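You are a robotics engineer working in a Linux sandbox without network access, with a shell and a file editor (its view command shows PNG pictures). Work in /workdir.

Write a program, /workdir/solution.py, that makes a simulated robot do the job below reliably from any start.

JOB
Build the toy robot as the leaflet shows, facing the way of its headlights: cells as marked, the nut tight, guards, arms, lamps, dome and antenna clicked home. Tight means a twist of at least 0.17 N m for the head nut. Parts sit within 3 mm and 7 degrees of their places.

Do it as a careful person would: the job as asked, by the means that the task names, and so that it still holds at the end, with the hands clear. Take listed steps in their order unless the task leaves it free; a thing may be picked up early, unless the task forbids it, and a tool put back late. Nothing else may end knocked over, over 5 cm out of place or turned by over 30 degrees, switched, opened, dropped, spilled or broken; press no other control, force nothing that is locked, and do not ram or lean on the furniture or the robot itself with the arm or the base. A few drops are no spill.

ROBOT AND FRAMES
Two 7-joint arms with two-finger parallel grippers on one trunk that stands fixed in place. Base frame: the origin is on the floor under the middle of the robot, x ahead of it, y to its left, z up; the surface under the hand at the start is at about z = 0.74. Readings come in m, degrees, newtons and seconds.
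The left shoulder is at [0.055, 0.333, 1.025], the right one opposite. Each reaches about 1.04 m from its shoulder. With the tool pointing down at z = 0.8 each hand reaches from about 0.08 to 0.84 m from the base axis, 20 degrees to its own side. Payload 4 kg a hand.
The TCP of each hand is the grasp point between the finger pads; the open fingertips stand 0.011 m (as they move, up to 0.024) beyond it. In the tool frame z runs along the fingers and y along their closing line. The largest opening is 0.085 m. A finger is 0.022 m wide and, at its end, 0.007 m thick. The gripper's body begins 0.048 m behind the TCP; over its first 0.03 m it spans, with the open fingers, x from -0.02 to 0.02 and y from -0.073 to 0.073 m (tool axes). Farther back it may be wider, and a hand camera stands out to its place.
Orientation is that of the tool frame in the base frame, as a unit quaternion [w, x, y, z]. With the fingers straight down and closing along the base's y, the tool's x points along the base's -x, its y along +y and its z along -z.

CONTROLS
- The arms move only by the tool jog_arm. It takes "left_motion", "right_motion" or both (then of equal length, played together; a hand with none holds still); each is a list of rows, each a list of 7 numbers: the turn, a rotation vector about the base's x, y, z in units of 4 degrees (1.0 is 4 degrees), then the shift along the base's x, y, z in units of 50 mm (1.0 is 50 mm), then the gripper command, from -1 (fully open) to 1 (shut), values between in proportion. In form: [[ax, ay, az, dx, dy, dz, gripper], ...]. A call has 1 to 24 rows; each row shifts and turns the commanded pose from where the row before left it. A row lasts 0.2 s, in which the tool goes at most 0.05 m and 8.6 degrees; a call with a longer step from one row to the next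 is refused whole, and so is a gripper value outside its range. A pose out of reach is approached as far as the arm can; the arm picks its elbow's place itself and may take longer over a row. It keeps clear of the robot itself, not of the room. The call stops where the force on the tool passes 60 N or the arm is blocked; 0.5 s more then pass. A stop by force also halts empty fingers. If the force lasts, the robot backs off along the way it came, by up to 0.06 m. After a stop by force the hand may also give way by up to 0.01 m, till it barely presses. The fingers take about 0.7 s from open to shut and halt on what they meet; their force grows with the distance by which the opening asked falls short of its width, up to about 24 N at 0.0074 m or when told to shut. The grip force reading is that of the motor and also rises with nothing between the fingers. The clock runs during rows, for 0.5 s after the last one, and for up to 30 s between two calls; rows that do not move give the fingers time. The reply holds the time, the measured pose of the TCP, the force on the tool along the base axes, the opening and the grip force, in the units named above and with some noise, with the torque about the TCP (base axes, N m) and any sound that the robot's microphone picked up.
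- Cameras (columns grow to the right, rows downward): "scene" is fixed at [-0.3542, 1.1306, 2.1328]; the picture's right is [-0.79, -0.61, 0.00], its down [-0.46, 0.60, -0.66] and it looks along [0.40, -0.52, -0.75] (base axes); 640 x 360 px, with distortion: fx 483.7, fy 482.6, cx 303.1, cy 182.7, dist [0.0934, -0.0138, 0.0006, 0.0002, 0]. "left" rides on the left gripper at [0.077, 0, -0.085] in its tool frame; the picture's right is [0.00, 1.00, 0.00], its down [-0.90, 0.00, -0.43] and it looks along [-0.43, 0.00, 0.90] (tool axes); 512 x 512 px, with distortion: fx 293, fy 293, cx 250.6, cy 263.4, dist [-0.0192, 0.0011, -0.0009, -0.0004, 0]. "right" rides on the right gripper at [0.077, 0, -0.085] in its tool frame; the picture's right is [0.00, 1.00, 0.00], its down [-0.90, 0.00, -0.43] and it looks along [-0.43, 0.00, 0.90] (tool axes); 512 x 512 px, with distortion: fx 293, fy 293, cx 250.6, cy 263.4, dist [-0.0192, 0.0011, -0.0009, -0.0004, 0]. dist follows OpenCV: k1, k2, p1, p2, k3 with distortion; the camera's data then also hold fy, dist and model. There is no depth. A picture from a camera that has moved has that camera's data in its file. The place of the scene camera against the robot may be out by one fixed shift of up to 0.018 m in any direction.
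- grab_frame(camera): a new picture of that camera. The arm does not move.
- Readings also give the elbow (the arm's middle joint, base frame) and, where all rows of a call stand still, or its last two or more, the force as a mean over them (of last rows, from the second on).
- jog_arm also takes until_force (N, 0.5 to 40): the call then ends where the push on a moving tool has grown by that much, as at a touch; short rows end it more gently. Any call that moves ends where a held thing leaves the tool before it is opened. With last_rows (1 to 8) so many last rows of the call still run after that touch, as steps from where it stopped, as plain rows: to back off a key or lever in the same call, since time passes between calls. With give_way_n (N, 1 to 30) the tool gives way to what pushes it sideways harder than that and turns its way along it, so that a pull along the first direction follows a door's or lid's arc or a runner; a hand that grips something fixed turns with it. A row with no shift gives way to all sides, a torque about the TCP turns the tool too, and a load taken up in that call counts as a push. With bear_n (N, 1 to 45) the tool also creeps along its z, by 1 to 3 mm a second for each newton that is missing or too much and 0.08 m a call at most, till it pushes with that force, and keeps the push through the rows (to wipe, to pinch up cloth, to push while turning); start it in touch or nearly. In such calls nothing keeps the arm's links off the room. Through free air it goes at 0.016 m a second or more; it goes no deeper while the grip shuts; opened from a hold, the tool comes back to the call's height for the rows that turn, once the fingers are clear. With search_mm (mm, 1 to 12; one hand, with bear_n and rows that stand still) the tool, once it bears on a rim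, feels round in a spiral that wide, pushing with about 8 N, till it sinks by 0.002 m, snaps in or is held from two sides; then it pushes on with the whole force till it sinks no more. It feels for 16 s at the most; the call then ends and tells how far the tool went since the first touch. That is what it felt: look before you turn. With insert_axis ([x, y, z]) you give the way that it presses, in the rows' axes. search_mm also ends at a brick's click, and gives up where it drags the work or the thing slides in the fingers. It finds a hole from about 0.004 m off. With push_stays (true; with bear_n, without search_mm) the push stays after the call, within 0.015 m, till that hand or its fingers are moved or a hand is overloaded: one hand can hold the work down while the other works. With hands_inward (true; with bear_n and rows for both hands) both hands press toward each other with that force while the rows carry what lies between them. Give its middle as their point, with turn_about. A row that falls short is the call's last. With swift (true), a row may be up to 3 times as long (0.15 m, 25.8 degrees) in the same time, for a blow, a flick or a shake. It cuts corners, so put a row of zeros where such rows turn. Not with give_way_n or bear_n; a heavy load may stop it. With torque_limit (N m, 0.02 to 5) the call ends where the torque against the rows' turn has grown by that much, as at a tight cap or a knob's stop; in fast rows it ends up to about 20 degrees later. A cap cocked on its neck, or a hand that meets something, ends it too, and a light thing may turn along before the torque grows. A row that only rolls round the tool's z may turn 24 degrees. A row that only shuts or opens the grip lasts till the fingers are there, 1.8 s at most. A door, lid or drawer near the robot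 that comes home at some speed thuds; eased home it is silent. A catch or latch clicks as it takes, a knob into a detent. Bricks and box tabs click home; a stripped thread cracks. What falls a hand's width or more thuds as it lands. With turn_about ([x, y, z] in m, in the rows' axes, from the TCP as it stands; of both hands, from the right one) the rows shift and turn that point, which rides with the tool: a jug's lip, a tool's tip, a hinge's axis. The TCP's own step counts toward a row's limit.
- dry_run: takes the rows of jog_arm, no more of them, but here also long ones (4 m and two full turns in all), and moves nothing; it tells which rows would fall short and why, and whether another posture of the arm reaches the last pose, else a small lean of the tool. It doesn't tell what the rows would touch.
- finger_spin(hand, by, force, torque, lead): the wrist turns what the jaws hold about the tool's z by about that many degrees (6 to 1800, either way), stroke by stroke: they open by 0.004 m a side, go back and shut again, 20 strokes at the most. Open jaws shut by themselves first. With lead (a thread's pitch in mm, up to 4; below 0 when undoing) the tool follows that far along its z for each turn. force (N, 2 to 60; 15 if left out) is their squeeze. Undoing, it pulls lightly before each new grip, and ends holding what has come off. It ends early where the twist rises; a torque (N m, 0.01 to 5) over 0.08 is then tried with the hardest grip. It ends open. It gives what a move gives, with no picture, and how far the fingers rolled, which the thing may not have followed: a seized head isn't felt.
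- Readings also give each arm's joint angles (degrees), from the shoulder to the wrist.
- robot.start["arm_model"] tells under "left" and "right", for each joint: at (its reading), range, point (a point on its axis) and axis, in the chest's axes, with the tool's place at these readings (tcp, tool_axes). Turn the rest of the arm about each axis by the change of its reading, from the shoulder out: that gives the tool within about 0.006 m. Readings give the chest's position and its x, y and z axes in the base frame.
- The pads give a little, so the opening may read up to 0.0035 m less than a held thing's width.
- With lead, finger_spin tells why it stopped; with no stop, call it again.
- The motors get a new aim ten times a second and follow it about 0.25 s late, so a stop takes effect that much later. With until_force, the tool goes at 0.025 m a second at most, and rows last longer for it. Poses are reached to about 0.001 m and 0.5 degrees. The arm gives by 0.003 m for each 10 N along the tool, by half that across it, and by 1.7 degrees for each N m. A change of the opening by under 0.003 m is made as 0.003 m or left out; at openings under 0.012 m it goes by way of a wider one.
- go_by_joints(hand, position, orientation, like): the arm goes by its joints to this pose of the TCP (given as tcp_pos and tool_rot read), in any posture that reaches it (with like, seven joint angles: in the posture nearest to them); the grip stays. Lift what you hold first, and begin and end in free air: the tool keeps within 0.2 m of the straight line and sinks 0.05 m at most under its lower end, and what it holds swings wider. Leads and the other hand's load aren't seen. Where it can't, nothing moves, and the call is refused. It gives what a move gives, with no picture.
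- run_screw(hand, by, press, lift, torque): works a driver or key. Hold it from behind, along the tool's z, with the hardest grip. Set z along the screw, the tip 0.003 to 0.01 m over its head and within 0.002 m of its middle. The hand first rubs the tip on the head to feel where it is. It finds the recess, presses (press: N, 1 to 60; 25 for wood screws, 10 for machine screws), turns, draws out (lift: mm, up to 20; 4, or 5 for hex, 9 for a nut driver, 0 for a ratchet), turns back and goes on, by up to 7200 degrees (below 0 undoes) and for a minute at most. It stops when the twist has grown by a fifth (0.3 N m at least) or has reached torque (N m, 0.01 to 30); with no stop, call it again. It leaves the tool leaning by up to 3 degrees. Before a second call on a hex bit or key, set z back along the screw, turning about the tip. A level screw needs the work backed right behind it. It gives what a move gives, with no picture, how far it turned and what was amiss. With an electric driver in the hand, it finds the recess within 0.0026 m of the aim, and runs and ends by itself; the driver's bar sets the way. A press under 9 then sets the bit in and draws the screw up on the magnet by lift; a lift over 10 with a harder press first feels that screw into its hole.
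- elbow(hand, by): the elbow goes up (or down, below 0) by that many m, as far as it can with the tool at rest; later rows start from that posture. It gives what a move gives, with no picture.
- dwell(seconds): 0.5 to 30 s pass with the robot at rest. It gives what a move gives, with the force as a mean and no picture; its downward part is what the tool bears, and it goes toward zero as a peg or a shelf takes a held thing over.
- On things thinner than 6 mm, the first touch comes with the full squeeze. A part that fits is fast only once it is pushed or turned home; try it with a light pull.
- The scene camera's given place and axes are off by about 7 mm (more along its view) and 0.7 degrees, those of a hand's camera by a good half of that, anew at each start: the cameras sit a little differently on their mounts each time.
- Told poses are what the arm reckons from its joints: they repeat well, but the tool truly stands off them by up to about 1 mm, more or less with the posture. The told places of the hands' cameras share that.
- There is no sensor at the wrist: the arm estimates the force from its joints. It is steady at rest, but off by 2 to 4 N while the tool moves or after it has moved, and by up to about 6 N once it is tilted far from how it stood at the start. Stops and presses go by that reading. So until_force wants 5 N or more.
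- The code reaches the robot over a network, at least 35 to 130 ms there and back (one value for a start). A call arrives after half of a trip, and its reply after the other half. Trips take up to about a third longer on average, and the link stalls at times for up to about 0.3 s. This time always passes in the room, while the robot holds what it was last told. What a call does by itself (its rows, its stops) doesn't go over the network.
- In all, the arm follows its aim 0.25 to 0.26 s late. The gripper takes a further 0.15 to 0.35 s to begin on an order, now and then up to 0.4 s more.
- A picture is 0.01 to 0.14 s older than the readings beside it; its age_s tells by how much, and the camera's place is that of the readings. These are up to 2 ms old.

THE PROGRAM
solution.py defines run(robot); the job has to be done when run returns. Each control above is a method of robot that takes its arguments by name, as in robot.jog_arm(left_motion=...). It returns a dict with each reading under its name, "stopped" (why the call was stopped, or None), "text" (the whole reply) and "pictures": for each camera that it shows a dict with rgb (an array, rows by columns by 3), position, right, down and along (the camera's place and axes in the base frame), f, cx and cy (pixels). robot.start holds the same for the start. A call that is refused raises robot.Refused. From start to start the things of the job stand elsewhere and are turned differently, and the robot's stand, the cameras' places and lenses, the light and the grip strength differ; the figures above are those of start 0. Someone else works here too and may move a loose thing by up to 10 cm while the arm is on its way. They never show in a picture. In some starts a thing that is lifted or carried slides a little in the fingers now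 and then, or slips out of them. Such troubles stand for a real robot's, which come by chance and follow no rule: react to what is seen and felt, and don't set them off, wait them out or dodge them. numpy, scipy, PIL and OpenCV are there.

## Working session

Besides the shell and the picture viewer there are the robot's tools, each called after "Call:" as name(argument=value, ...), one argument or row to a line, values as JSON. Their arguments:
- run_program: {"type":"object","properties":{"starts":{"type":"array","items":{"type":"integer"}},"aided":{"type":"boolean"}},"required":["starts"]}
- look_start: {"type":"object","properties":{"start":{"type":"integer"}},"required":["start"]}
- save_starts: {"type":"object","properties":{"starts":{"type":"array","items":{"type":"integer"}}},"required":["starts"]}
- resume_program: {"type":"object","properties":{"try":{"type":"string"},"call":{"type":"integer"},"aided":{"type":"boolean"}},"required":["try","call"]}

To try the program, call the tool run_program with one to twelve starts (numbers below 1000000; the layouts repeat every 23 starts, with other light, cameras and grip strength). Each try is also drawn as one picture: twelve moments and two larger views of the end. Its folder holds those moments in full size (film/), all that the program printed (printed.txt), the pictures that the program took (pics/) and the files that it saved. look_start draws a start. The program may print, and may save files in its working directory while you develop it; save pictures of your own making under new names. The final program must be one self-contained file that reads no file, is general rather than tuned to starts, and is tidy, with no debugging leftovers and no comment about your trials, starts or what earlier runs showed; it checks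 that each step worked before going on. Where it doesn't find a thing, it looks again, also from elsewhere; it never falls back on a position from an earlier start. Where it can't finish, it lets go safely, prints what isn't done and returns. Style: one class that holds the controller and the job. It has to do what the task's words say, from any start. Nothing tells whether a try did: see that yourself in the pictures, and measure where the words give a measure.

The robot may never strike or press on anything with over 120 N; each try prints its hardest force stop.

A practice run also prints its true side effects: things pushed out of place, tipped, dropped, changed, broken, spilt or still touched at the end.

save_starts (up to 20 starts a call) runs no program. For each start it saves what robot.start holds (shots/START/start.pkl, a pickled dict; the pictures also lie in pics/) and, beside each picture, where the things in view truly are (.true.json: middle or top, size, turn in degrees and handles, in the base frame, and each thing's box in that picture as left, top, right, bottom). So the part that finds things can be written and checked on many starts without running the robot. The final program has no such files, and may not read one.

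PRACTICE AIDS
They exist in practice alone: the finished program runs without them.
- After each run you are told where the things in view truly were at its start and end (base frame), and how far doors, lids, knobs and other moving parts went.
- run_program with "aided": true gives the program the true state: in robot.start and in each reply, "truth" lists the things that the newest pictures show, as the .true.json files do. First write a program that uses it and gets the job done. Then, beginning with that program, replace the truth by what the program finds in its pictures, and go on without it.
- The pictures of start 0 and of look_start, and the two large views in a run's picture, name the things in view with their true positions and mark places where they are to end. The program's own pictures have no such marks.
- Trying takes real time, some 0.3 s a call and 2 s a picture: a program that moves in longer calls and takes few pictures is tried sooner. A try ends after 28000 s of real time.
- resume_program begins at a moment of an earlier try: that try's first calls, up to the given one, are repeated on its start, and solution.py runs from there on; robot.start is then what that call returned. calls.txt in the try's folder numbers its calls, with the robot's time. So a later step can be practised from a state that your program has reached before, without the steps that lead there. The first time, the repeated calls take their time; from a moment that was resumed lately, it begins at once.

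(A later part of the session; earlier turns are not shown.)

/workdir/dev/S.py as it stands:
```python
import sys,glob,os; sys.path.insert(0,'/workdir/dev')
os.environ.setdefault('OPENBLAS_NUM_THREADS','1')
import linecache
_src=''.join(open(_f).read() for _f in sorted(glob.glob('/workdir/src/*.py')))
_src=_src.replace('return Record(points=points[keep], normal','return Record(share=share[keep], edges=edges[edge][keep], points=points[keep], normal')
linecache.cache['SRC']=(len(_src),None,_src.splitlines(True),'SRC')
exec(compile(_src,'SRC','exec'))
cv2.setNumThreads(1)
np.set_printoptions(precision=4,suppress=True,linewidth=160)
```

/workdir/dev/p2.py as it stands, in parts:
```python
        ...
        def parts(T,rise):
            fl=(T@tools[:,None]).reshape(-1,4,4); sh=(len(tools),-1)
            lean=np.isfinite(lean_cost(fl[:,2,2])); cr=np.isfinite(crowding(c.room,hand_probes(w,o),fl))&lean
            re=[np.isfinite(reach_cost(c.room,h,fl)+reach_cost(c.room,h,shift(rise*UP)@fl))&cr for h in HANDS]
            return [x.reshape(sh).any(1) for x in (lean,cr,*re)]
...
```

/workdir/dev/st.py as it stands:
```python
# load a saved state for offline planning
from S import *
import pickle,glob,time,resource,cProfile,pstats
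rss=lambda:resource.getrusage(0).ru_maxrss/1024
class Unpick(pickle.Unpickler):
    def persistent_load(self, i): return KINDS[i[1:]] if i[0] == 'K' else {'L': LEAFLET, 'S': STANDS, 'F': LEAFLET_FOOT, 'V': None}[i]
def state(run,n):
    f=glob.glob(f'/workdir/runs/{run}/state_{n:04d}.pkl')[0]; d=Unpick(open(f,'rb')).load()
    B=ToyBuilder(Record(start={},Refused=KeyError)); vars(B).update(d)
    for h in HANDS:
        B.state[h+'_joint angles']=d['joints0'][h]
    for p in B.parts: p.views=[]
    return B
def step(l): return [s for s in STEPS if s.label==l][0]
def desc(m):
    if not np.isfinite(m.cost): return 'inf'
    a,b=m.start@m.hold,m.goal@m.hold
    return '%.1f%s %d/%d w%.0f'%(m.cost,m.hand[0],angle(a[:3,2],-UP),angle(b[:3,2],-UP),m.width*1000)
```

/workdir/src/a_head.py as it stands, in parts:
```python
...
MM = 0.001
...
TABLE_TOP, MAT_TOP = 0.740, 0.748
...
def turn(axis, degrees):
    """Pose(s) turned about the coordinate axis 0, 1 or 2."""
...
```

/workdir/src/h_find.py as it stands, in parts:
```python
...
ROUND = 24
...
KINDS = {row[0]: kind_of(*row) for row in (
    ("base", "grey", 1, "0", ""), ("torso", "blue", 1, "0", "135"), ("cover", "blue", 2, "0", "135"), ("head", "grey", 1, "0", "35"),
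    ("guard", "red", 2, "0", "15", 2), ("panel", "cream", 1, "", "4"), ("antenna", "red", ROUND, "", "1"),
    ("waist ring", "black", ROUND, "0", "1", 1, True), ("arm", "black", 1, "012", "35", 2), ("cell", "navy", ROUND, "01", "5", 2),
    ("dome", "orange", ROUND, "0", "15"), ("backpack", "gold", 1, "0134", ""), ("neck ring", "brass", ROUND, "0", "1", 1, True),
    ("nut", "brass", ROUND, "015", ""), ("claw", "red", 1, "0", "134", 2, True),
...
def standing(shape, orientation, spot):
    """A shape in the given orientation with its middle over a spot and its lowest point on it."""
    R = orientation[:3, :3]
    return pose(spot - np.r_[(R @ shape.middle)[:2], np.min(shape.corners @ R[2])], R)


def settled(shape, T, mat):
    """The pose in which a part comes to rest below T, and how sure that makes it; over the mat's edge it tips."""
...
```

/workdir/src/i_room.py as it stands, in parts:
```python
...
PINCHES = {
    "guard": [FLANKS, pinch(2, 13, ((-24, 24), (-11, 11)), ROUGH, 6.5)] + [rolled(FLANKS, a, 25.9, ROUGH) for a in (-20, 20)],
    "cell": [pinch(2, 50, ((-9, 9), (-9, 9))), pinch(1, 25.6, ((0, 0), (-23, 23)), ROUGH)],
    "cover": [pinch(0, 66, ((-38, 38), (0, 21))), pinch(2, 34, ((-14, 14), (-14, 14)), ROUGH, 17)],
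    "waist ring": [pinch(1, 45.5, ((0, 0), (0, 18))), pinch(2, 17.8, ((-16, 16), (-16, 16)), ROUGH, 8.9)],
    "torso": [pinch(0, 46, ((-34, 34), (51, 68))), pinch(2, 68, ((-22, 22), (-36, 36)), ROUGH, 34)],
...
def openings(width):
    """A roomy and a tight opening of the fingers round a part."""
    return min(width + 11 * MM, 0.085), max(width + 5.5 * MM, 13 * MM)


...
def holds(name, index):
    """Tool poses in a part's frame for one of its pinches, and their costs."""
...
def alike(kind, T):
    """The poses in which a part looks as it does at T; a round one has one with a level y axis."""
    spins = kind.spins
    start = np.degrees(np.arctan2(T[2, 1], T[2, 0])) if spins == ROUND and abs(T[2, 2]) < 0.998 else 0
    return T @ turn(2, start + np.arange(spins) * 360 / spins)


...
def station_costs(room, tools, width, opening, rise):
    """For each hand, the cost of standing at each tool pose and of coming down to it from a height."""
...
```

View /workdir/view/a.png

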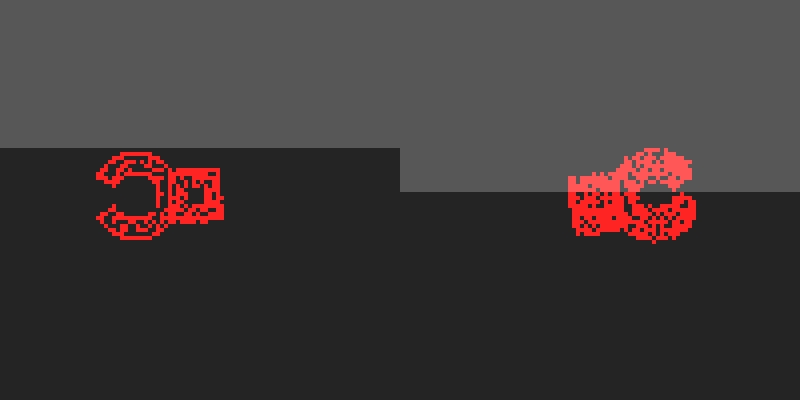

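```bash
cd /workdir/dev; sed -n 1,182p ../src/d_shapes.py
```

```text
PANEL_SLOT, ANTENNA_BLOCK, MAT_HALF = (-105, 160), (-70, -385), (140, 430)


# Each part is drawn as it sits on the finished robot: x to the front, z up, its foot at z = 0.

def bore(radius, bottom, top):
    """The darkness in a narrow hole."""
    return turned("hole", (radius, bottom + 0.1), (radius, top - 0.1), count=12)


def base_pieces():
    deck, bay_y = 40, 23
    bay = oblong(25.75, 13.4)
    hull = oblong(55, 45, 6)
    half = np.concatenate([hull[:10], [(-55, 0), (55, 0)]]) - (0, bay_y)
    side = placed(shift(0, bay_y, 0), stack("grey", (half, 8), (half, deck), (bay, deck), (bay, 28)))
    side += block("grey", (-30, 30), (45, 68), (36, deck))
    rib = (15, 3.9)
    side += placed(shift(0, 57, 0), stack("grey", (oblong(*rib), deck), (oblong(*rib), 46.4),
                                             (oblong(rib[0] - 1, rib[1] - 1), 46.4 + 1.5)))
    track = oblong(64, 18, 17.99, 7) + (0, 18)
    side += placed(turn(0, 90), prism("black", track, -67.8, -46.4))
    for x in (-45, -15, 15, 45):
        side += placed(shift(x, 67.8, 18) @ turn(0, -90), turned("gold", (13, 0), (13, 0.4), count=16))
    side += placed(shift(55, 26, 25) @ turn(1, 90), turned("glass", *cap(8, 0, 5.8, 3), count=16))
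    marks = []
    for s in (1, -1):
        bar = prism("black", oblong(1.95, 8), deck, deck + 0.1)
        cross = prism("red", oblong(1.95, 8), deck, deck + 0.1) + prism("red", oblong(8, 1.95), deck, deck + 0.1)
        marks += placed(shift(41 * s, bay_y * s, 0), bar) + placed(shift(41 * s, -bay_y * s, 0), cross)
    square = oblong(5, 5)
    mast = stack("steel", (square, deck), (square, 206.5), (0.75 * square, 208))
    return mirrored(side) + marks + mast + turned("steel", (3, 208), (3, 218), count=12)


def guard_pieces():
    outline = np.array([(-60, 0), (60, 0), (60, 3), (25, 13), (-25, 13), (-60, 3)])
    return placed(turn(0, 90), prism("red", outline, -11.5, 11.5))


def cell_pieces():
    """The cell stands about its middle, its plus end up."""
    r = 12.8
    pieces = turned("navy", (r, -25), (r, 9.7)) + turned("cream", (r, 9.7), (r, 23))
    return pieces + turned("steel", (3.3, 23), (3.3, 25), count=12)


def cover_pieces():
    hole, wall, inside = oblong(5.4, 5.4), oblong(33, 43, 5), oblong(31, 41, 3)
    boss = circle(19.8)
    return stack("blue", (hole, 19), (inside, 19), (inside, 0), (wall, 0), (wall, 21), (boss, 21),
                 (boss, 34), (hole, 34), hollow=True)


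def waist_pieces():
    r, hole = 22.75, 7.5
    return turned("black", (hole, 0), (r, 0), (r, 17.8), (hole, 17.8), hollow=True, count=32)


def torso_pieces():
    hole, wall = oblong(5.4, 5.4), oblong(23, 39, 5.3)
    top, shelf = 68, 43.8
    side = block("blue", (-11.8, 11.8), (39, 63), (34.8, shelf))
    peg = oblong(4.5, 4.5)
    side += placed(shift(0, 52, 0), stack("grey", (peg, shelf), (peg, 56.2), (0.75 * peg, 56.2 + 2)))
    side += prism("gold", np.array([(17.8, 28), (-4.8, 28 + 7), (-4.8, 28 - 7)]), top, top + 0.1)
    front = [(26.7, 30), 23.2, (8.5, 50)]
    back = [(18.4, 22), 15, (8.5, 50)]
    for s, (wall_y, lip_y, zs) in ((1, front), (-1, back)):
        side += block("blue", (s * 23, s * 30.8), wall_y, zs)
        side += block("blue", (s * 28, s * 30.8), (lip_y, wall_y[0]), zs)
        side += block("blue", (s * 23, s * 30.8), (0, wall_y[0]), (zs[0], zs[0] + 3))
    return stack("blue", (hole, 0), (wall, 0), (wall, top), (hole, top), hollow=True) + mirrored(side)


def panel_pieces():
    face = placed(shift(2, 0, 0), block("black", (0, 0.1), (-18.5, 18.5), (32.5, 46)))
    for y, material in ((-12.8, "red"), (0, "gold"), (12.8, "green")):
        face += placed(shift(2, y, 23) @ turn(1, 90), turned(material, (4.8, 0), (4.8, 0.1), count=14))
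    return block("cream", (-2, 2), (-26, 26), (0, 54.3)) + face


def backpack_pieces():
    """The origin is under the antenna's socket; the flange is ahead."""
    top = 50
    pieces = prism("gold", oblong(10, 18, 4), 0, top)
    return pieces + block("gold", (10, 15), (-13.5, 13.5), (0, top)) + block("gold", (15, 19), (-18, 18), (0, top))


def neck_pieces():
    r, hole = 16.7, 7.5
    return turned("brass", (hole, 0), (r, 0), (r, 12), (hole, 12), hollow=True, count=32)


def head_pieces():
    hole, wall = oblong(5.4, 5.4), oblong(23, 27, 5)
    top, rim, ear = 37.9, 43.8, 23.2
    pieces = stack("grey", (hole, 0), (wall, 0), (wall, top), (hole, top), hollow=True)
    pieces += turned("grey", (14.4, top), (17.3, top), (17.3, rim), (14.4, rim), hollow=True)
    side = block("grey", (-8.8, 8.8), (27, 45), (14, ear))
    side += placed(shift(0, 36.9, 0), turned("steel", (2.6, ear), (2.6, 31.2), count=12))
    side += block("gold", (23, 23 + 0.2), (4, 17.5), (19.5, 30))
    return pieces + mirrored(side) + block("black", (23, 23 + 0.1), (-22.8, 22.8), (4, 34))


def nut_pieces():
    r, step = 12.3, 3.2
    return turned("brass", (8.7, 0), (8.7, step), (r, step), (r, 17.3)) + bore(3, -0.2, 17.5)


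def arm_pieces():
    """The origin is under the shoulder's socket."""
    hole, cube, peg = oblong(4.3, 4.3), oblong(12.1, 11, 3.2), oblong(3.45, 3.45)
    pieces = stack("grey", (hole, 14), (hole, 0), (cube, 0), (cube, 21.3))
    pieces += placed(shift(0, 0, 10.5) @ turn(1, 90), turned("black", (8.3, 12.1), (8.3, 53.3), count=16))
    pieces += block("grey", (53.3, 73.1), (-8.8, 8.8), (0.5, 10))
    return pieces + placed(shift(64.3, 0, 0), stack("grey", (peg, 10), (peg, 21.2), (0.7 * peg, 23.2)))


def claw_pieces():
    """The origin is under its square hole."""
    hole, wall, top = oblong(3.7, 3.7), oblong(9, 9) + (0, 0), 12
    section = np.array([(8.9, 0, 0), (8.9, 0, top), (16, 0, top), (16, 0, 0)])
    ring = skin([moved(shift(22.3, 0, 0) @ turn(2, a), section) for a in np.linspace(29, 360 - 29, 21)], "red")
    return stack("red", (hole, 0), (wall, 0), (wall, top), (hole, top), hollow=True) + ring


def antenna_pieces():
    pieces = turned("steel", (2.8, 1.5), (2.8, 13), count=12)
    pieces += turned("black", (6.75, 13), (6.75, 29), (2.3, 32.2), count=16)
    ball = [(5 * np.sin(a), 88 - 5 * np.cos(a)) for a in np.linspace(0.3, 3.0, 7)]
    return pieces + turned("steel", (2, 32.2), (2, 88 - 4), count=12) + turned("red", *ball, count=12)


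def dome_pieces():
    return turned("orange", (18.5, 22), (18.5, 0), (20.8, 0), *cap(20.8, 21, 13), count=32)


def lamp_pieces(colour):
    return turned(colour, (7.15, 0), *cap(7.15, 12.4, 6.9, 4), count=16) + bore(2.9, -0.2, 9)


def leaflet_pieces():
    """The card leans back from its foot, which runs along y; it is tiled, as a face can't be drawn in part."""
    tiles = [block("cream", (0, 2), (y, y + 110), (z, z + 100)) for y in range(-220, 220, 110) for z in range(0, 300, 100)]
    return placed(turn(1, 25), sum(tiles, []))


def stand_pieces():
    """What is fixed on the mat: the panel's slot, the antenna's block and the cells' cradles."""
    slot = stack("wood", *[(o + PANEL_SLOT, z) for o, z in ((oblong(7.5, 32), 0), (oblong(7.5, 32), 14),
                                                             (oblong(2.7, 27), 14), (oblong(2.7, 27), 0.1))])
    cradles = [block("wood", (x - 1.5, x + 1.5), (y - 10, y + 10), (0, 4))[0] for x in (-113, -88) for y in (273, 368)]
    return slot + cradles + prism("wood", oblong(9, 9) + ANTENNA_BLOCK, 0, 11)


def finger_pieces(opening):
    """The hand in its tool frame; only the faces of the pads are drawn exactly."""
    gap, tip = opening / MM / 2 - 0.3, finger_tip(opening) / MM
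    face = oblong(11, 18.75, 2.5, 3) + (0, tip - 18.75)
    pad = placed(turn(0, 90), prism("black", face, -gap - 0.2, -gap) + prism("hand", face, -gap - 6.9, -gap - 0.2))
    back = block("hand", (-9, 9), (gap + 5, gap + 14), (tip - 40, tip - 5))
    links = skin([np.c_[oblong(21, w) + (0, y), np.full(4, z)] for w, y, z in
                  ((32, 44, -90), (16.5, gap + 18.5, tip - 48), (9.7, gap + 10.3, tip - 37))], "hand")
    return mirrored(pad + back + links) + block("hand", (-20, 20), (-40, 40), (-90, -46))


def finger_tip(opening):
    """How far the finger tips stand beyond the TCP."""
    return -0.0329 + np.sqrt(0.05715 ** 2 - (opening / 2 - 0.005) ** 2)


SHAPES = {name: mesh(pieces) for name, pieces in {
    "base": base_pieces(), "guard": guard_pieces(), "cell": cell_pieces(), "cover": cover_pieces(),
    "waist ring": waist_pieces(), "torso": torso_pieces(), "panel": panel_pieces(),
    "backpack": backpack_pieces(), "neck ring": neck_pieces(), "head": head_pieces(), "nut": nut_pieces(),
    "arm": arm_pieces(), "claw": claw_pieces(), "antenna": antenna_pieces(), "dome": dome_pieces(),
    "red lamp": lamp_pieces("red"), "green lamp": lamp_pieces("green")}.items()}
MAT = mesh(block("mat", (-140, 140), (-430, 430), (-8, 0)), 40)
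LEAFLET, STANDS = mesh(leaflet_pieces(), 12), mesh(stand_pieces())
LEAFLET_FOOT = mesh(block("other", (-10, 210), (-232, 232), (0, 9)), 12)
```

```bash
cd /workdir/dev; cat > c2.py <<'E'
# can every part be picked near the mat's edge?
from st import *
import sys
B=state('013_start116',708); B.barred=[]
for p in B.parts[1:]: p.T=None
room=B.room(); ex=B.mat[0,3]-.14
names=sys.argv[1:] or list(PINCHES)
for name in names:
    kind=KINDS[name]; bad=[]; n=0
    for si,side in enumerate(kind.sides):
      for yaw in range(0,180 if not(kind.spins==ROUND and abs(side[2,2])>.9) else 1,22):
        for d in (2,6,10,14,18,24):
            T=standing(kind.shape,turn(2,yaw)@side,np.array([ex-d*MM,-.15,TABLE_TOP])); T=settled(kind.shape,T,B.mat)[0]
            best=np.inf
            for i,g in enumerate(PINCHES[name]):
                tools,costs=holds(name,i)
                for S in alike(kind,T)[::3 if kind.spins==ROUND else 1]:
                    t=S@tools; ok=np.flatnonzero(t[:,2,2]<-.6)
                    if len(ok): best=min(best,(station_costs(room,t[ok],g.width,openings(g.width)[1],.06)+costs[ok]).min())
                    if np.isfinite(best): break
                if np.isfinite(best): break
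            n+=1
            if np.isinf(best): bad.append('s%d y%d d%d'%(si,yaw,d))
    print(name,len(bad),'/',n,bad,flush=True)
E
time ./py c2.py
```

```text
guard 0 / 162 []
cell 0 / 66 []
cover 1 / 216 ['s2 y176 d24']
waist ring 0 / 60 []
torso 39 / 216 ['s3 y0 d2', 's3 y0 d6', 's3 y0 d10', 's3 y0 d14', 's3 y0 d18', 's3 y0 d24', 's3 y22 d2', 's3 y22 d18', 's3 y22 d24', 's3 y44 d2', 's3 y44 d6', 's3 y44 d10', 's3 y44 d14', 's3 y44 d18', 's3 y66 d2', 's3 y66 d10', 's3 y66 d14', 's3 y66 d18', 's3 y66 d24', 's3 y88 d2', 's3 y88 d24', 's3 y110 d2', 's3 y110 d10', 's3 y110 d14', 's3 y110 d18', 's3 y110 d24', 's3 y132 d2', 's3 y132 d6', 's3 y132 d10', 's3 y132 d14', 's3 y132 d18', 's3 y154 d2', 's3 y154 d24', 's3 y176 d2', 's3 y176 d6', 's3 y176 d10', 's3 y176 d14', 's3 y176 d18', 's3 y176 d24']
backpack 0 / 216 []
panel 4 / 54 ['s0 y88 d2', 's0 y88 d6', 's0 y88 d10', 's0 y88 d18']
neck ring 0 / 60 []
head 0 / 162 []
nut 0 / 66 []
arm 0 / 270 []
claw 2 / 216 ['s0 y88 d18', 's0 y110 d18']
antenna 6 / 54 ['s0 y0 d6', 's0 y0 d10', 's0 y0 d14', 's0 y176 d6', 's0 y176 d10', 's0 y176 d14']
dome 0 / 66 []
green lamp 4 / 60 ['s1 y22 d10', 's1 y44 d10', 's1 y132 d10', 's1 y154 d10']
red lamp 4 / 60 ['s1 y22 d10', 's1 y44 d10', 's1 y132 d10', 's1 y154 d10']
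real	4m27.965s
user	4m18.307s
sys	0m0.385s
```

```bash
cd /workdir/dev; for s in 116 130 125; do python lg.py 013_start$s panel -v | cut -c1-170; done
```

```text
##### 013_start116
== panel  #310 t=488 cpu=51 mb=250
 study panel
 v42 inspect [-0.9 -0.4 -0.1 | -0.8 0.1 0.4] m=1.09 lead 3.0 3.4 plain 
 take panel right cost 2.1 lean 1/0 open 63 at [0.37 0.2 0.75] up 1->0 tip [0. 0. 43.]
 v43 inspect [0.8 -0.3 0.1 | 0.0 -0.6 -0.2] m=0.66 lead 3.0 6.7 plain 
 v44 held [0.0 -0.0 0.0 | 0.0 0.0 0.0] m=-0.24 n=233
 !! (the panel is not seen in the fingers) regard_held, regard_held
== panel  #333 t=527 cpu=56 mb=255
 SET DOWN panel [0.37 0.2 0.75]
 v45 held [-0.1 -0.0 -1.3 | -0.3 -1.1 -0.6] m=0.41 n=128
 v46 inspect [-1.2 -0.1 -0.8 | 0.1 1.3 0.1] m=0.64 lead 3.0 plain 
 take panel left cost 2.2 lean 1/0 open 63 at [0.37 0.2 0.75] up 1->0 tip [0. 0. 43.]
 v47 inspect [0.2 0.2 -0.3 | -0.1 -1.7 0.1] m=0.69 lead 2.7 6.5 plain 
 v48 held [-0.0 0.0 0.0 | -0.0 0.0 0.0] m=-0.23 n=232
 !! (the panel is not seen in the fingers) regard_held, regard_held
== panel  #364 t=575 cpu=60 mb=262
 SET DOWN panel [0.37 0.2 0.75]
 v49 held [-0.4 -0.0 -1.8 | -0.2 1.4 0.2] m=0.41 n=130
 v50 inspect [0.3 0.0 0.2 | 0.0 -2.2 0.0] m=0.63 lead 4.0 plain 
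 take panel right cost 2.2 lean 2/0 open 63 at [0.37 0.2 0.75] up 2->0 tip [0. 0. 43.]
 v51 inspect [1.7 -0.0 -0.1 | 0.1 -0.2 -0.1] m=1.00 lead 0.6 4.6 plain 
 v52 held [0.5 -0.1 -0.6 | 0.3 -0.9 0.1] m=1.08 n=297
 v52 toy [-0.9 0.4 -0.4 | 0.0 -0.1 -0.0] m=1.06 parent [-0.4 -0.1 -0.2 | 0.0 0.3 0.1] m=0.86
 v53 held [0.2 -0.0 -0.2 | -0.1 -0.1 -0.0] m=1.08 n=297
 v53 toy [-0.1 0.0 0.1 | -0.0 0.0 -0.1] m=1.04 parent [-0.1 -0.0 -0.2 | 0.1 -0.1 -0.0] m=0.84
 lowered to 16.4  F [1.1 -0.5 1.9]
 v54 toy [0.5 0.0 0.6 | 0.0 -0.2 -0.1] m=0.91 parent [-0.1 -0.1 0.0 | -0.1 0.0 -0.0] m=0.86
 v54 CHECK panel home=True fast=False [-0.0 -0.0 1.0 | 0.2 0.9 0.0] m=1.04 lead 13.7 ev 1344
##### 013_start130
== panel  #325 t=525 cpu=53 mb=249
 study panel
 v42 inspect [1.2 -0.2 -0.1 | -0.1 -0.5 -0.1] m=1.07 lead 0.6 0.8 UNSURE 
 v43 inspect [-0.8 0.1 0.1 | 0.1 0.5 0.1] m=0.71 lead 0.0 0.9 UNSURE 
 v44 inspect [0.6 0.3 -0.1 | -0.1 -0.2 -0.1] m=0.98 lead 0.3 0.8 UNSURE 
 take panel right cost 2.1 lean 0/0 open 63 at [0.37 0.2 0.75] up 0->0 tip [0. 0. 43.]
 v45 inspect [-0.6 -0.1 0.2 | 0.0 0.1 0.1] m=0.61 lead 3.4 3.7 plain 
 v46 held [0.0 0.0 0.0 | 0.0 -0.0 0.0] m=0.25 n=126
 !! (the panel is not seen in the fingers) regard_held, regard_held
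== panel  #363 t=598 cpu=60 mb=267
 SET DOWN panel [0.37 0.2 0.75]
 v47 held [0.0 -0.0 0.0 | -0.0 -0.0 0.0] m=0.35 n=121
 #372 t=612 {uf: 8} row 4 (right hand): touch F=[0.8 -0.1 1.4] z=815.7 w=51.9 | 
 v48 inspect [0.9 -0.6 0.8 | -0.1 -3.0 0.1] m=0.60 lead 3.4 plain 
 take panel right cost 2.2 lean 3/0 open 63 at [0.37 0.2 0.75] up 3->0 tip [0. 0. 43.]
 v49 inspect [-0.2 -0.2 -0.8 | -0.2 2.8 0.0] m=0.93 lead 0.5 3.5 plain 
 v50 held [0.8 0.3 -1.1 | -0.6 -0.9 0.4] m=1.07 n=290
 v50 toy [-0.7 -0.0 -1.1 | -0.0 0.0 0.1] m=1.04 parent [-0.5 0.2 -0.5 | -0.0 0.2 0.2] m=0.82
 v51 held [0.5 -0.0 -0.8 | -0.3 -0.3 -0.2] m=1.05 n=289
 v51 toy [0.0 0.0 0.3 | 0.0 0.0 -0.0] m=1.04 parent [-0.2 0.1 -0.2 | 0.1 0.1 0.0] m=0.83
 lowered to 16.1  F [-0.3 1.1 2.2]
 v52 toy [0.1 0.0 0.3 | 0.0 -0.1 -0.1] m=0.90 parent [0.0 -0.1 0.1 | -0.1 -0.0 -0.1] m=0.85
 v52 CHECK panel home=True fast=False [-0.1 0.1 1.2 | -0.1 0.8 0.2] m=1.04 lead 13.4 ev 1342
##### 013_start125
== panel  #324 t=520 cpu=55 mb=256
 take panel right cost 2.1 lean 0/0 open 63 at [0.27 0.2 0.75] up 0->0 tip [0. 0. 43.]
 v43 inspect False m=0.52 lead -0.0 3.7 plain 
 !! (the panel is not where it was) inspect, inspect
== panel  #330 t=534 cpu=56 mb=256
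 RECOVER panel [0.27 0.2 0.78]
 recovered [0.27 0.2 0.75] merit 0.96
 study panel
 v46 inspect [-1.0 0.1 -0.5 | -0.1 -0.3 179.9] m=1.03 lead 3.3 3.3 plain 
 take panel right cost 2.5 lean 18/18 open 63 at [0.27 0.2 0.75] up 0->0 tip [-3. -0. 44.]
 v47 inspect [2.0 -0.4 -0.4 | 0.1 -0.5 -0.1] m=1.08 lead 1.8 5.1 plain 
 v48 held [0.0 -0.0 0.0 | 0.1 -0.4 0.2] m=1.07 n=305
 v48 toy [-1.9 -1.7 -0.6 | -0.1 0.0 0.1] m=1.00 parent [-0.3 0.0 -0.2 | 0.1 0.2 -0.2] m=0.81
 v49 held [-0.0 0.0 0.0 | -0.4 -0.0 -0.3] m=1.08 n=307
 v49 toy [0.4 0.3 0.1 | -0.1 0.0 -0.0] m=0.99 parent [-0.0 -0.1 -0.1 | -0.0 -0.0 0.0] m=0.77
 lowered to 16.2  F [1.2 0.7 2.4]
 v50 toy [-0.2 0.1 0.3 | -0.1 0.0 -0.1] m=0.86 parent [0.0 0.1 0.1 | -0.0 0.1 -0.3] m=0.79
 v50 CHECK panel home=True fast=False [0.0 0.0 1.5 | -0.2 1.2 0.4] m=1.04 lead 16.1 ev 2216
== panel  #1062 t=1808 cpu=145 mb=325
 v131 toy [-1.4 -1.6 0.6 | 0.2 0.0 0.1] m=0.86 parent [-0.1 0.2 0.3 | -0.1 0.3 0.3] m=0.68
 v131 CHECK panel home=True fast=False [-0.7 0.3 0.4 | 0.2 0.7 -0.3] m=1.01 lead 10.6 ev 869
```

```bash
cd /workdir/dev; python lg.py 013_start120 panel -v | cut -c1-170; cat vw.py raw.py
```

```text
##### 013_start120
faults ['panel', 'nut']
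survey t=64 cpu=22 base [0.42 0.04] 180 missing [] unsure [head]
== panel  #328 t=516 cpu=51 mb=252
 take panel right cost 2.1 lean 0/0 open 63 at [0.27 0.2 0.75] up 0->0 tip [0. 0. 43.]
 v43 inspect [0.5 -0.1 -0.2 | -0.1 -0.4 -0.0] m=1.04 lead 0.7 1.8 plain 
 INJECTED DROP z=971
 !! (the panel slipped out of the fingers) <genexpr>, call
== panel  #347 t=548 cpu=53 mb=255
 RECOVER panel [0.35 0.1 0.91]
 recovered [0.31 0.09 0.75] merit 1.10
 study panel
 v46 inspect [-0.3 -0.0 0.2 | 0.4 -0.7 -0.1] m=1.05 lead 0.0 0.1 UNSURE 
 v47 inspect [0.5 -0.4 -0.3 | 0.0 -0.4 0.0] m=1.16 lead 0.8 0.0 UNSURE 
 v48 inspect [-0.7 1.0 2.0 | 0.4 0.0 0.0] m=1.15 lead 1.6 1.0 plain 
 take panel TO HAND right cost 2.9 lean 0/50 open 58 at [0.31 0.09 0.75] up 90->50 tip [1. 0. 17.]
 v49 inspect False m=0.29 lead -7.2 0.7 plain 
 !! (the panel is not where it was) inspect, inspect
== panel  #375 t=598 cpu=60 mb=268
 RECOVER panel [0.3 0.07 0.75]
 recovered [0.29 0.04 0.75] merit 1.11
 study panel
 v52 inspect [21.7 50.0 -0.1 | 0.4 1.7 180.0] m=1.13 lead 0.0 0.0 UNSURE 
 v53 inspect [0.3 -0.4 0.3 | 0.0 -0.2 0.0] m=1.15 lead 0.1 0.2 UNSURE 
 v54 inspect [-0.1 0.1 -0.7 | 0.0 0.1 0.0] m=1.13 lead 1.6 1.0 plain 
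 take panel TO HAND left cost 3.6 lean 0/50 open 58 at [0.31 0.09 0.75] up 90->50 tip [1. 0. 17.]
 v55 inspect False m=0.37 lead -5.5 1.1 plain 
 !! (the panel is not where it was) inspect, inspect
== panel  #403 t=653 cpu=68 mb=275
 RECOVER panel [0.3 0.07 0.75]
 recovered [0.31 0.09 0.75] merit 1.13
 study panel
 v62 inspect [0.4 -0.5 0.3 | -0.6 -0.0 0.0] m=1.15 lead 0.2 0.3 UNSURE 
 v63 inspect [-0.1 0.3 -0.1 | 0.1 -0.2 -0.1] m=1.09 lead 0.6 0.2 UNSURE 
 v64 inspect [0.0 0.3 -0.1 | 0.1 0.2 0.1] m=0.98 lead 0.1 0.6 UNSURE 
 take panel TO HAND left cost 3.5 lean 8/43 open 63 at [0.31 0.09 0.75] up 89->50 tip [-0. 0. 13.]
 v65 inspect False m=0.49 lead -3.7 0.3 UNSURE 
 !! (the panel is not where it was) inspect, inspect
== panel  #448 t=730 cpu=77 mb=275
 RECOVER panel [0.3 0.07 0.75]
 recovered [0.31 0.09 0.75] merit 1.12
 study panel
 v72 inspect [0.1 -0.3 0.2 | -0.7 0.0 -0.0] m=1.16 lead 0.3 0.2 UNSURE 
 v73 inspect [0.3 0.3 -0.1 | 0.1 -0.2 -0.0] m=1.15 lead 0.8 0.2 UNSURE 
 v74 inspect [-0.2 0.2 -0.1 | 0.0 0.1 0.1] m=0.99 lead 0.1 0.3 UNSURE 
 take panel TO HAND right cost 3.9 lean 1/50 open 58 at [0.31 0.09 0.75] up 89->50 tip [1. 0. 19.]
 v75 inspect False m=0.36 lead -6.7 0.2 UNSURE 
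 !! (the panel is not where it was) inspect, inspect
== panel  #498 t=822 cpu=88 mb=276
 RECOVER panel [0.3 0.07 0.75]
 recovered [0.31 0.09 0.75] merit 1.12
 study panel
 v78 inspect [-0.2 -0.1 0.1 | 0.4 -0.3 0.0] m=1.14 lead 0.1 0.0 UNSURE 
 v79 inspect [0.6 -0.2 -0.1 | 0.0 -0.2 -0.0] m=1.15 lead 0.1 0.1 UNSURE 
 v80 inspect [-0.5 0.9 1.6 | 0.4 0.1 0.0] m=1.16 lead 1.2 1.1 plain 
 take panel TO HAND left cost 3.6 lean 9/43 open 63 at [0.31 0.09 0.75] up 90->50 tip [0. 0. 15.]
 v81 inspect False m=0.33 lead -7.0 0.7 plain 
 !! (the panel is not where it was) inspect, inspect
== panel  #525 t=876 cpu=96 mb=277
 RECOVER panel [0.3 0.07 0.75]
 recovered [0.31 0.09 0.75] merit 1.13
 take panel TO HAND left cost 4.0 lean 1/50 open 58 at [0.31 0.09 0.75] up 89->50 tip [1. 0. 19.]
 v88 inspect False m=0.41 lead -5.5 0.1 plain 
 !! (the panel is not where it was) inspect, inspect
== panel  #556 t=929 cpu=101 mb=277
 RECOVER panel [0.3 0.07 0.75]
 recovered [0.31 0.09 0.75] merit 1.13
 study panel
 v95 inspect [0.2 -0.2 0.2 | -0.6 0.0 0.0] m=1.15 lead 0.2 0.2 UNSURE 
 v96 inspect [0.2 0.0 0.1 | 0.1 -0.2 -0.1] m=1.15 lead 0.8 0.2 UNSURE 
 v97 inspect [-0.2 0.4 -0.3 | -0.1 0.2 0.1] m=1.02 lead 0.1 0.5 UNSURE 
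 take panel TO HAND right cost 4.4 lean 1/50 open 58 at [0.31 0.09 0.75] up 89->50 tip [1. 0. 17.]
 v98 inspect False m=0.39 lead -5.6 0.3 UNSURE 
 !! (the panel is not where it was) inspect, inspect
== panel  #607 t=1021 cpu=111 mb=281
 RECOVER panel [0.3 0.07 0.75]
 recovered [0.31 0.09 0.75] merit 1.12
 study panel
 v101 inspect [-22.1 -49.9 0.3 | -0.6 -1.9 -180.0] m=1.14 lead 0.0 0.0 UNSURE 
 v102 inspect [0.7 -0.4 0.2 | -0.1 -0.3 0.0] m=1.15 lead 0.5 0.0 UNSURE 
 v103 inspect [-0.3 0.3 -0.1 | 0.2 0.0 0.0] m=1.15 lead 0.8 0.8 UNSURE 
 take panel TO HAND right cost 4.3 lean 0/50 open 63 at [0.29 0.04 0.75] up 90->50 tip [1. 0. 11.]
 v104 inspect [-0.0 0.2 1.4 | -1.4 1.3 0.1] m=0.57 lead 1.3 1.0 plain ALONE
 v105 held [1.1 0.1 -0.0 | 0.2 0.1 -0.3] m=0.99 n=142
 v106 held [-0.0 -0.0 0.0 | -0.0 0.0 0.0] m=0.37 n=126
 !! (the panel is not seen in the fingers) regard_held, regard_held
== panel  #663 t=1126 cpu=120 mb=281
 SET DOWN panel [0.41 0.21 0.75]
 v107 held [-1.3 0.0 1.3 | -0.0 -2.8 0.8] m=1.08 n=126
 v108 inspect [3.0 6.6 -0.2 | 2.2 -1.3 -0.5] m=1.09 lead 0.3 UNSURE 
 study panel
 v109 inspect [27.9 46.1 0.3 | 1.4 1.7 -179.9] m=1.17 lead 0.1 0.2 UNSURE 
 v110 inspect [-0.5 0.8 -0.0 | 0.6 0.2 0.2] m=1.15 lead 0.0 0.1 UNSURE 
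 v111 inspect [0.4 -0.3 0.0 | 0.2 -0.2 -0.2] m=1.11 lead 0.9 0.8 UNSURE 
 take panel TO HAND left cost 4.1 lean 0/50 open 63 at [0.43 0.26 0.75] up 90->50 tip [1. 0. 13.]
 v112 inspect [-0.1 -0.1 -0.1 | 0.0 -0.0 0.0] m=1.03 lead 0.1 0.8 UNSURE 
 !! (the fingers missed the panel) take, grasp
== panel  #704 t=1198 cpu=127 mb=281
 study panel
 v113 inspect False m=0.35 lead -9.1 UNSURE 
 !! (the panel is not where it was) inspect, inspect
== panel  #709 t=1208 cpu=127 mb=281
 RECOVER panel [0.42 0.24 0.75]
 recovered [0.35 0.22 0.75] merit 1.08
 study panel
 v116 inspect [10.3 52.8 -0.4 | 0.7 3.2 180.0] m=1.16 lead 0.1 0.2 UNSURE 
 v117 inspect [-0.4 0.8 0.0 | 0.6 0.3 0.3] m=1.15 lead 0.0 0.1 UNSURE 
 v118 inspect [0.0 -0.1 -0.1 | -0.1 0.1 0.0] m=1.15 lead 0.4 0.2 UNSURE 
 take panel TO HAND right cost 4.2 lean 1/50 open 63 at [0.36 0.28 0.75] up 89->50 tip [1. 0. 19.]
 v119 inspect [0.0 0.2 -0.1 | -0.2 0.0 -0.1] m=0.68 lead 0.1 0.1 UNSURE 
 v120 held [0.2 0.1 0.6 | -0.5 0.2 -0.3] m=1.05 n=115
 v121 held [-0.5 -0.3 -0.6 | 0.6 -2.1 -0.2] m=1.08 n=286
 v121 toy [-0.0 0.4 -0.6 | 0.0 -0.1 -0.1] m=1.06 parent [-0.2 -0.0 -0.2 | -0.0 0.1 0.0] m=0.90
 v122 held [0.2 -0.0 -0.3 | -0.1 -0.1 0.0] m=1.04 n=284
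 v122 toy [0.1 0.0 0.2 | -0.0 -0.1 0.0] m=1.08 parent [-0.2 -0.0 -0.2 | 0.1 0.1 0.0] m=0.89
 lowered to 16.2  F [0.8 2.5 0.1]
 v123 toy [0.2 -0.1 0.8 | -0.0 -0.2 0.1] m=0.91 parent [-0.1 0.1 0.0 | 0.0 0.1 0.1] m=0.84
 v123 CHECK panel home=True fast=False [-0.1 -0.3 0.7 | 0.2 0.9 -0.1] m=1.04 lead 13.1 ev 1213
from V import *
import glob,sys
def rdir(run): return glob.glob(f'/workdir/runs/*{run}')[-1] if not str(run).isdigit() else sorted(glob.glob(f'/workdir/runs/*_start{run}'))[-1]
def loadv(run,n,tag='*'):
    run=rdir(run)
    f=sorted(glob.glob(f'{run}/v{n:03d}_{tag}.pkl'))[0]; d=pickle.load(open(f,'rb'))
    v=Record(image=cv2.imread(f'{run}/v{n:03d}.png')[:,:,::-1].copy(),camera=d['camera'],tool=d['tool'],focal=d['focal'],centre=d['centre'],white=d['white'],hand=d['hand'],fingers=fing(round(d['width'],4)),slack=5e-5,play=np.zeros(7),width=d['width'],n=n)
    v.tones=colour_index(v,v.image).astype(np.int32); v.tag=d['tag']; v.parts=d['parts']; v.mat=d['fixtures'][-1] if d['fixtures'] else None; v.fix=[(LEAFLET,d['fixtures'][0]),(STANDS,v.mat)] if d['fixtures'] else []
    v.focus=[(n,T) for n,T,f in d['parts'] if f]; v.others=[(SHAPES[n],T) for n,T,f in d['parts'] if not f]; v.toy=d.get('toy')
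    return v
def show(run,n,half=None,size=400,at=None,plain=False,c=None,gam=0.7):
    v=loadv(run,n); name,T=v.focus[0] if v.focus else ('nut',shift(c if c is not None else moved(v.tool,(0,0,.06)))); sh=SHAPES[name]
    if not v.focus: plain=True; half=half or .05
    c=moved(T,sh.centre if at is None else np.array(at)*MM) if c is None else np.array(c)
    near=[(s,U) for s,U in v.others if np.linalg.norm(moved(U,s.centre)-c)<s.radius+(half or sh.radius)]
    im=draw(v,[(sh,T if not plain else shift(0,0,5)@T)]+([] if plain else near),c,half or sh.radius*1.4,size,gam=gam)
    return label(im,f'{run} v{n} {v.tag}')
def sheet(ims,name='a',cols=3):
    ims=ims+[ims[0]*0]*(-len(ims)%cols)
    cv2.imwrite(f'/workdir/view/{name}.png',np.vstack([np.hstack(ims[i:i+cols]) for i in range(0,len(ims),cols)]))
if __name__=='__main__':
    # vw.py run:n,n,n[p] ...   p = plain
    ims=[]; size=400; cols=4
    for a in sys.argv[1:]:
        if a.startswith('size='): size=int(a[5:]); cols=1600//size; continue
        run,ns=a.split(':')
        for n in ns.split(','): ims.append(show(run,int(n.rstrip('p')),plain=n.endswith('p'),size=size))
    sheet(ims,'a',min(cols,len(ims)))
# raw.py run:n,n x0 x1 y0 y1 [o]  fixed pixel crops, optional overlay
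from vw import *
x0,x1,y0,y1=map(int,sys.argv[2:6]); ims=[]; s=int(os.environ.get('S',4))
for a in sys.argv[1].split('+'):
  run,ns=a.split(':')
  for n in map(int,ns.split(',')):
    v=loadv(run,n); im=cv2.resize((255*(v.image[y0:y1,x0:x1,::-1]/255.)**.6).astype(np.uint8),None,fx=s,fy=s,interpolation=cv2.INTER_CUBIC)
    if len(sys.argv)>6 and v.focus:
        sh,T=SHAPES[v.focus[0][0]],v.focus[0][1]; o=outline(v,sh,T,bystanders(v,sh,T,v.others),1.5)
        for p in (project(v,moved(T,o.points))[0]-(x0,y0)+.5)*s-.5: cv2.circle(im,(int(p[0]*16),int(p[1]*16)),10,(0,255,0),-1,cv2.LINE_AA,4)
    ims.append(label(np.ascontiguousarray(im[::-1,::-1]),f'{run} v{n}'))
sheet(ims,'a',min(len(ims),1600//ims[0].shape[1]))
```

```bash
cd /workdir/dev; ./py vw.py 116:43,44,45,52 130:45,46,47,49 120:49,55,106,113
```

```text
(no output)
```

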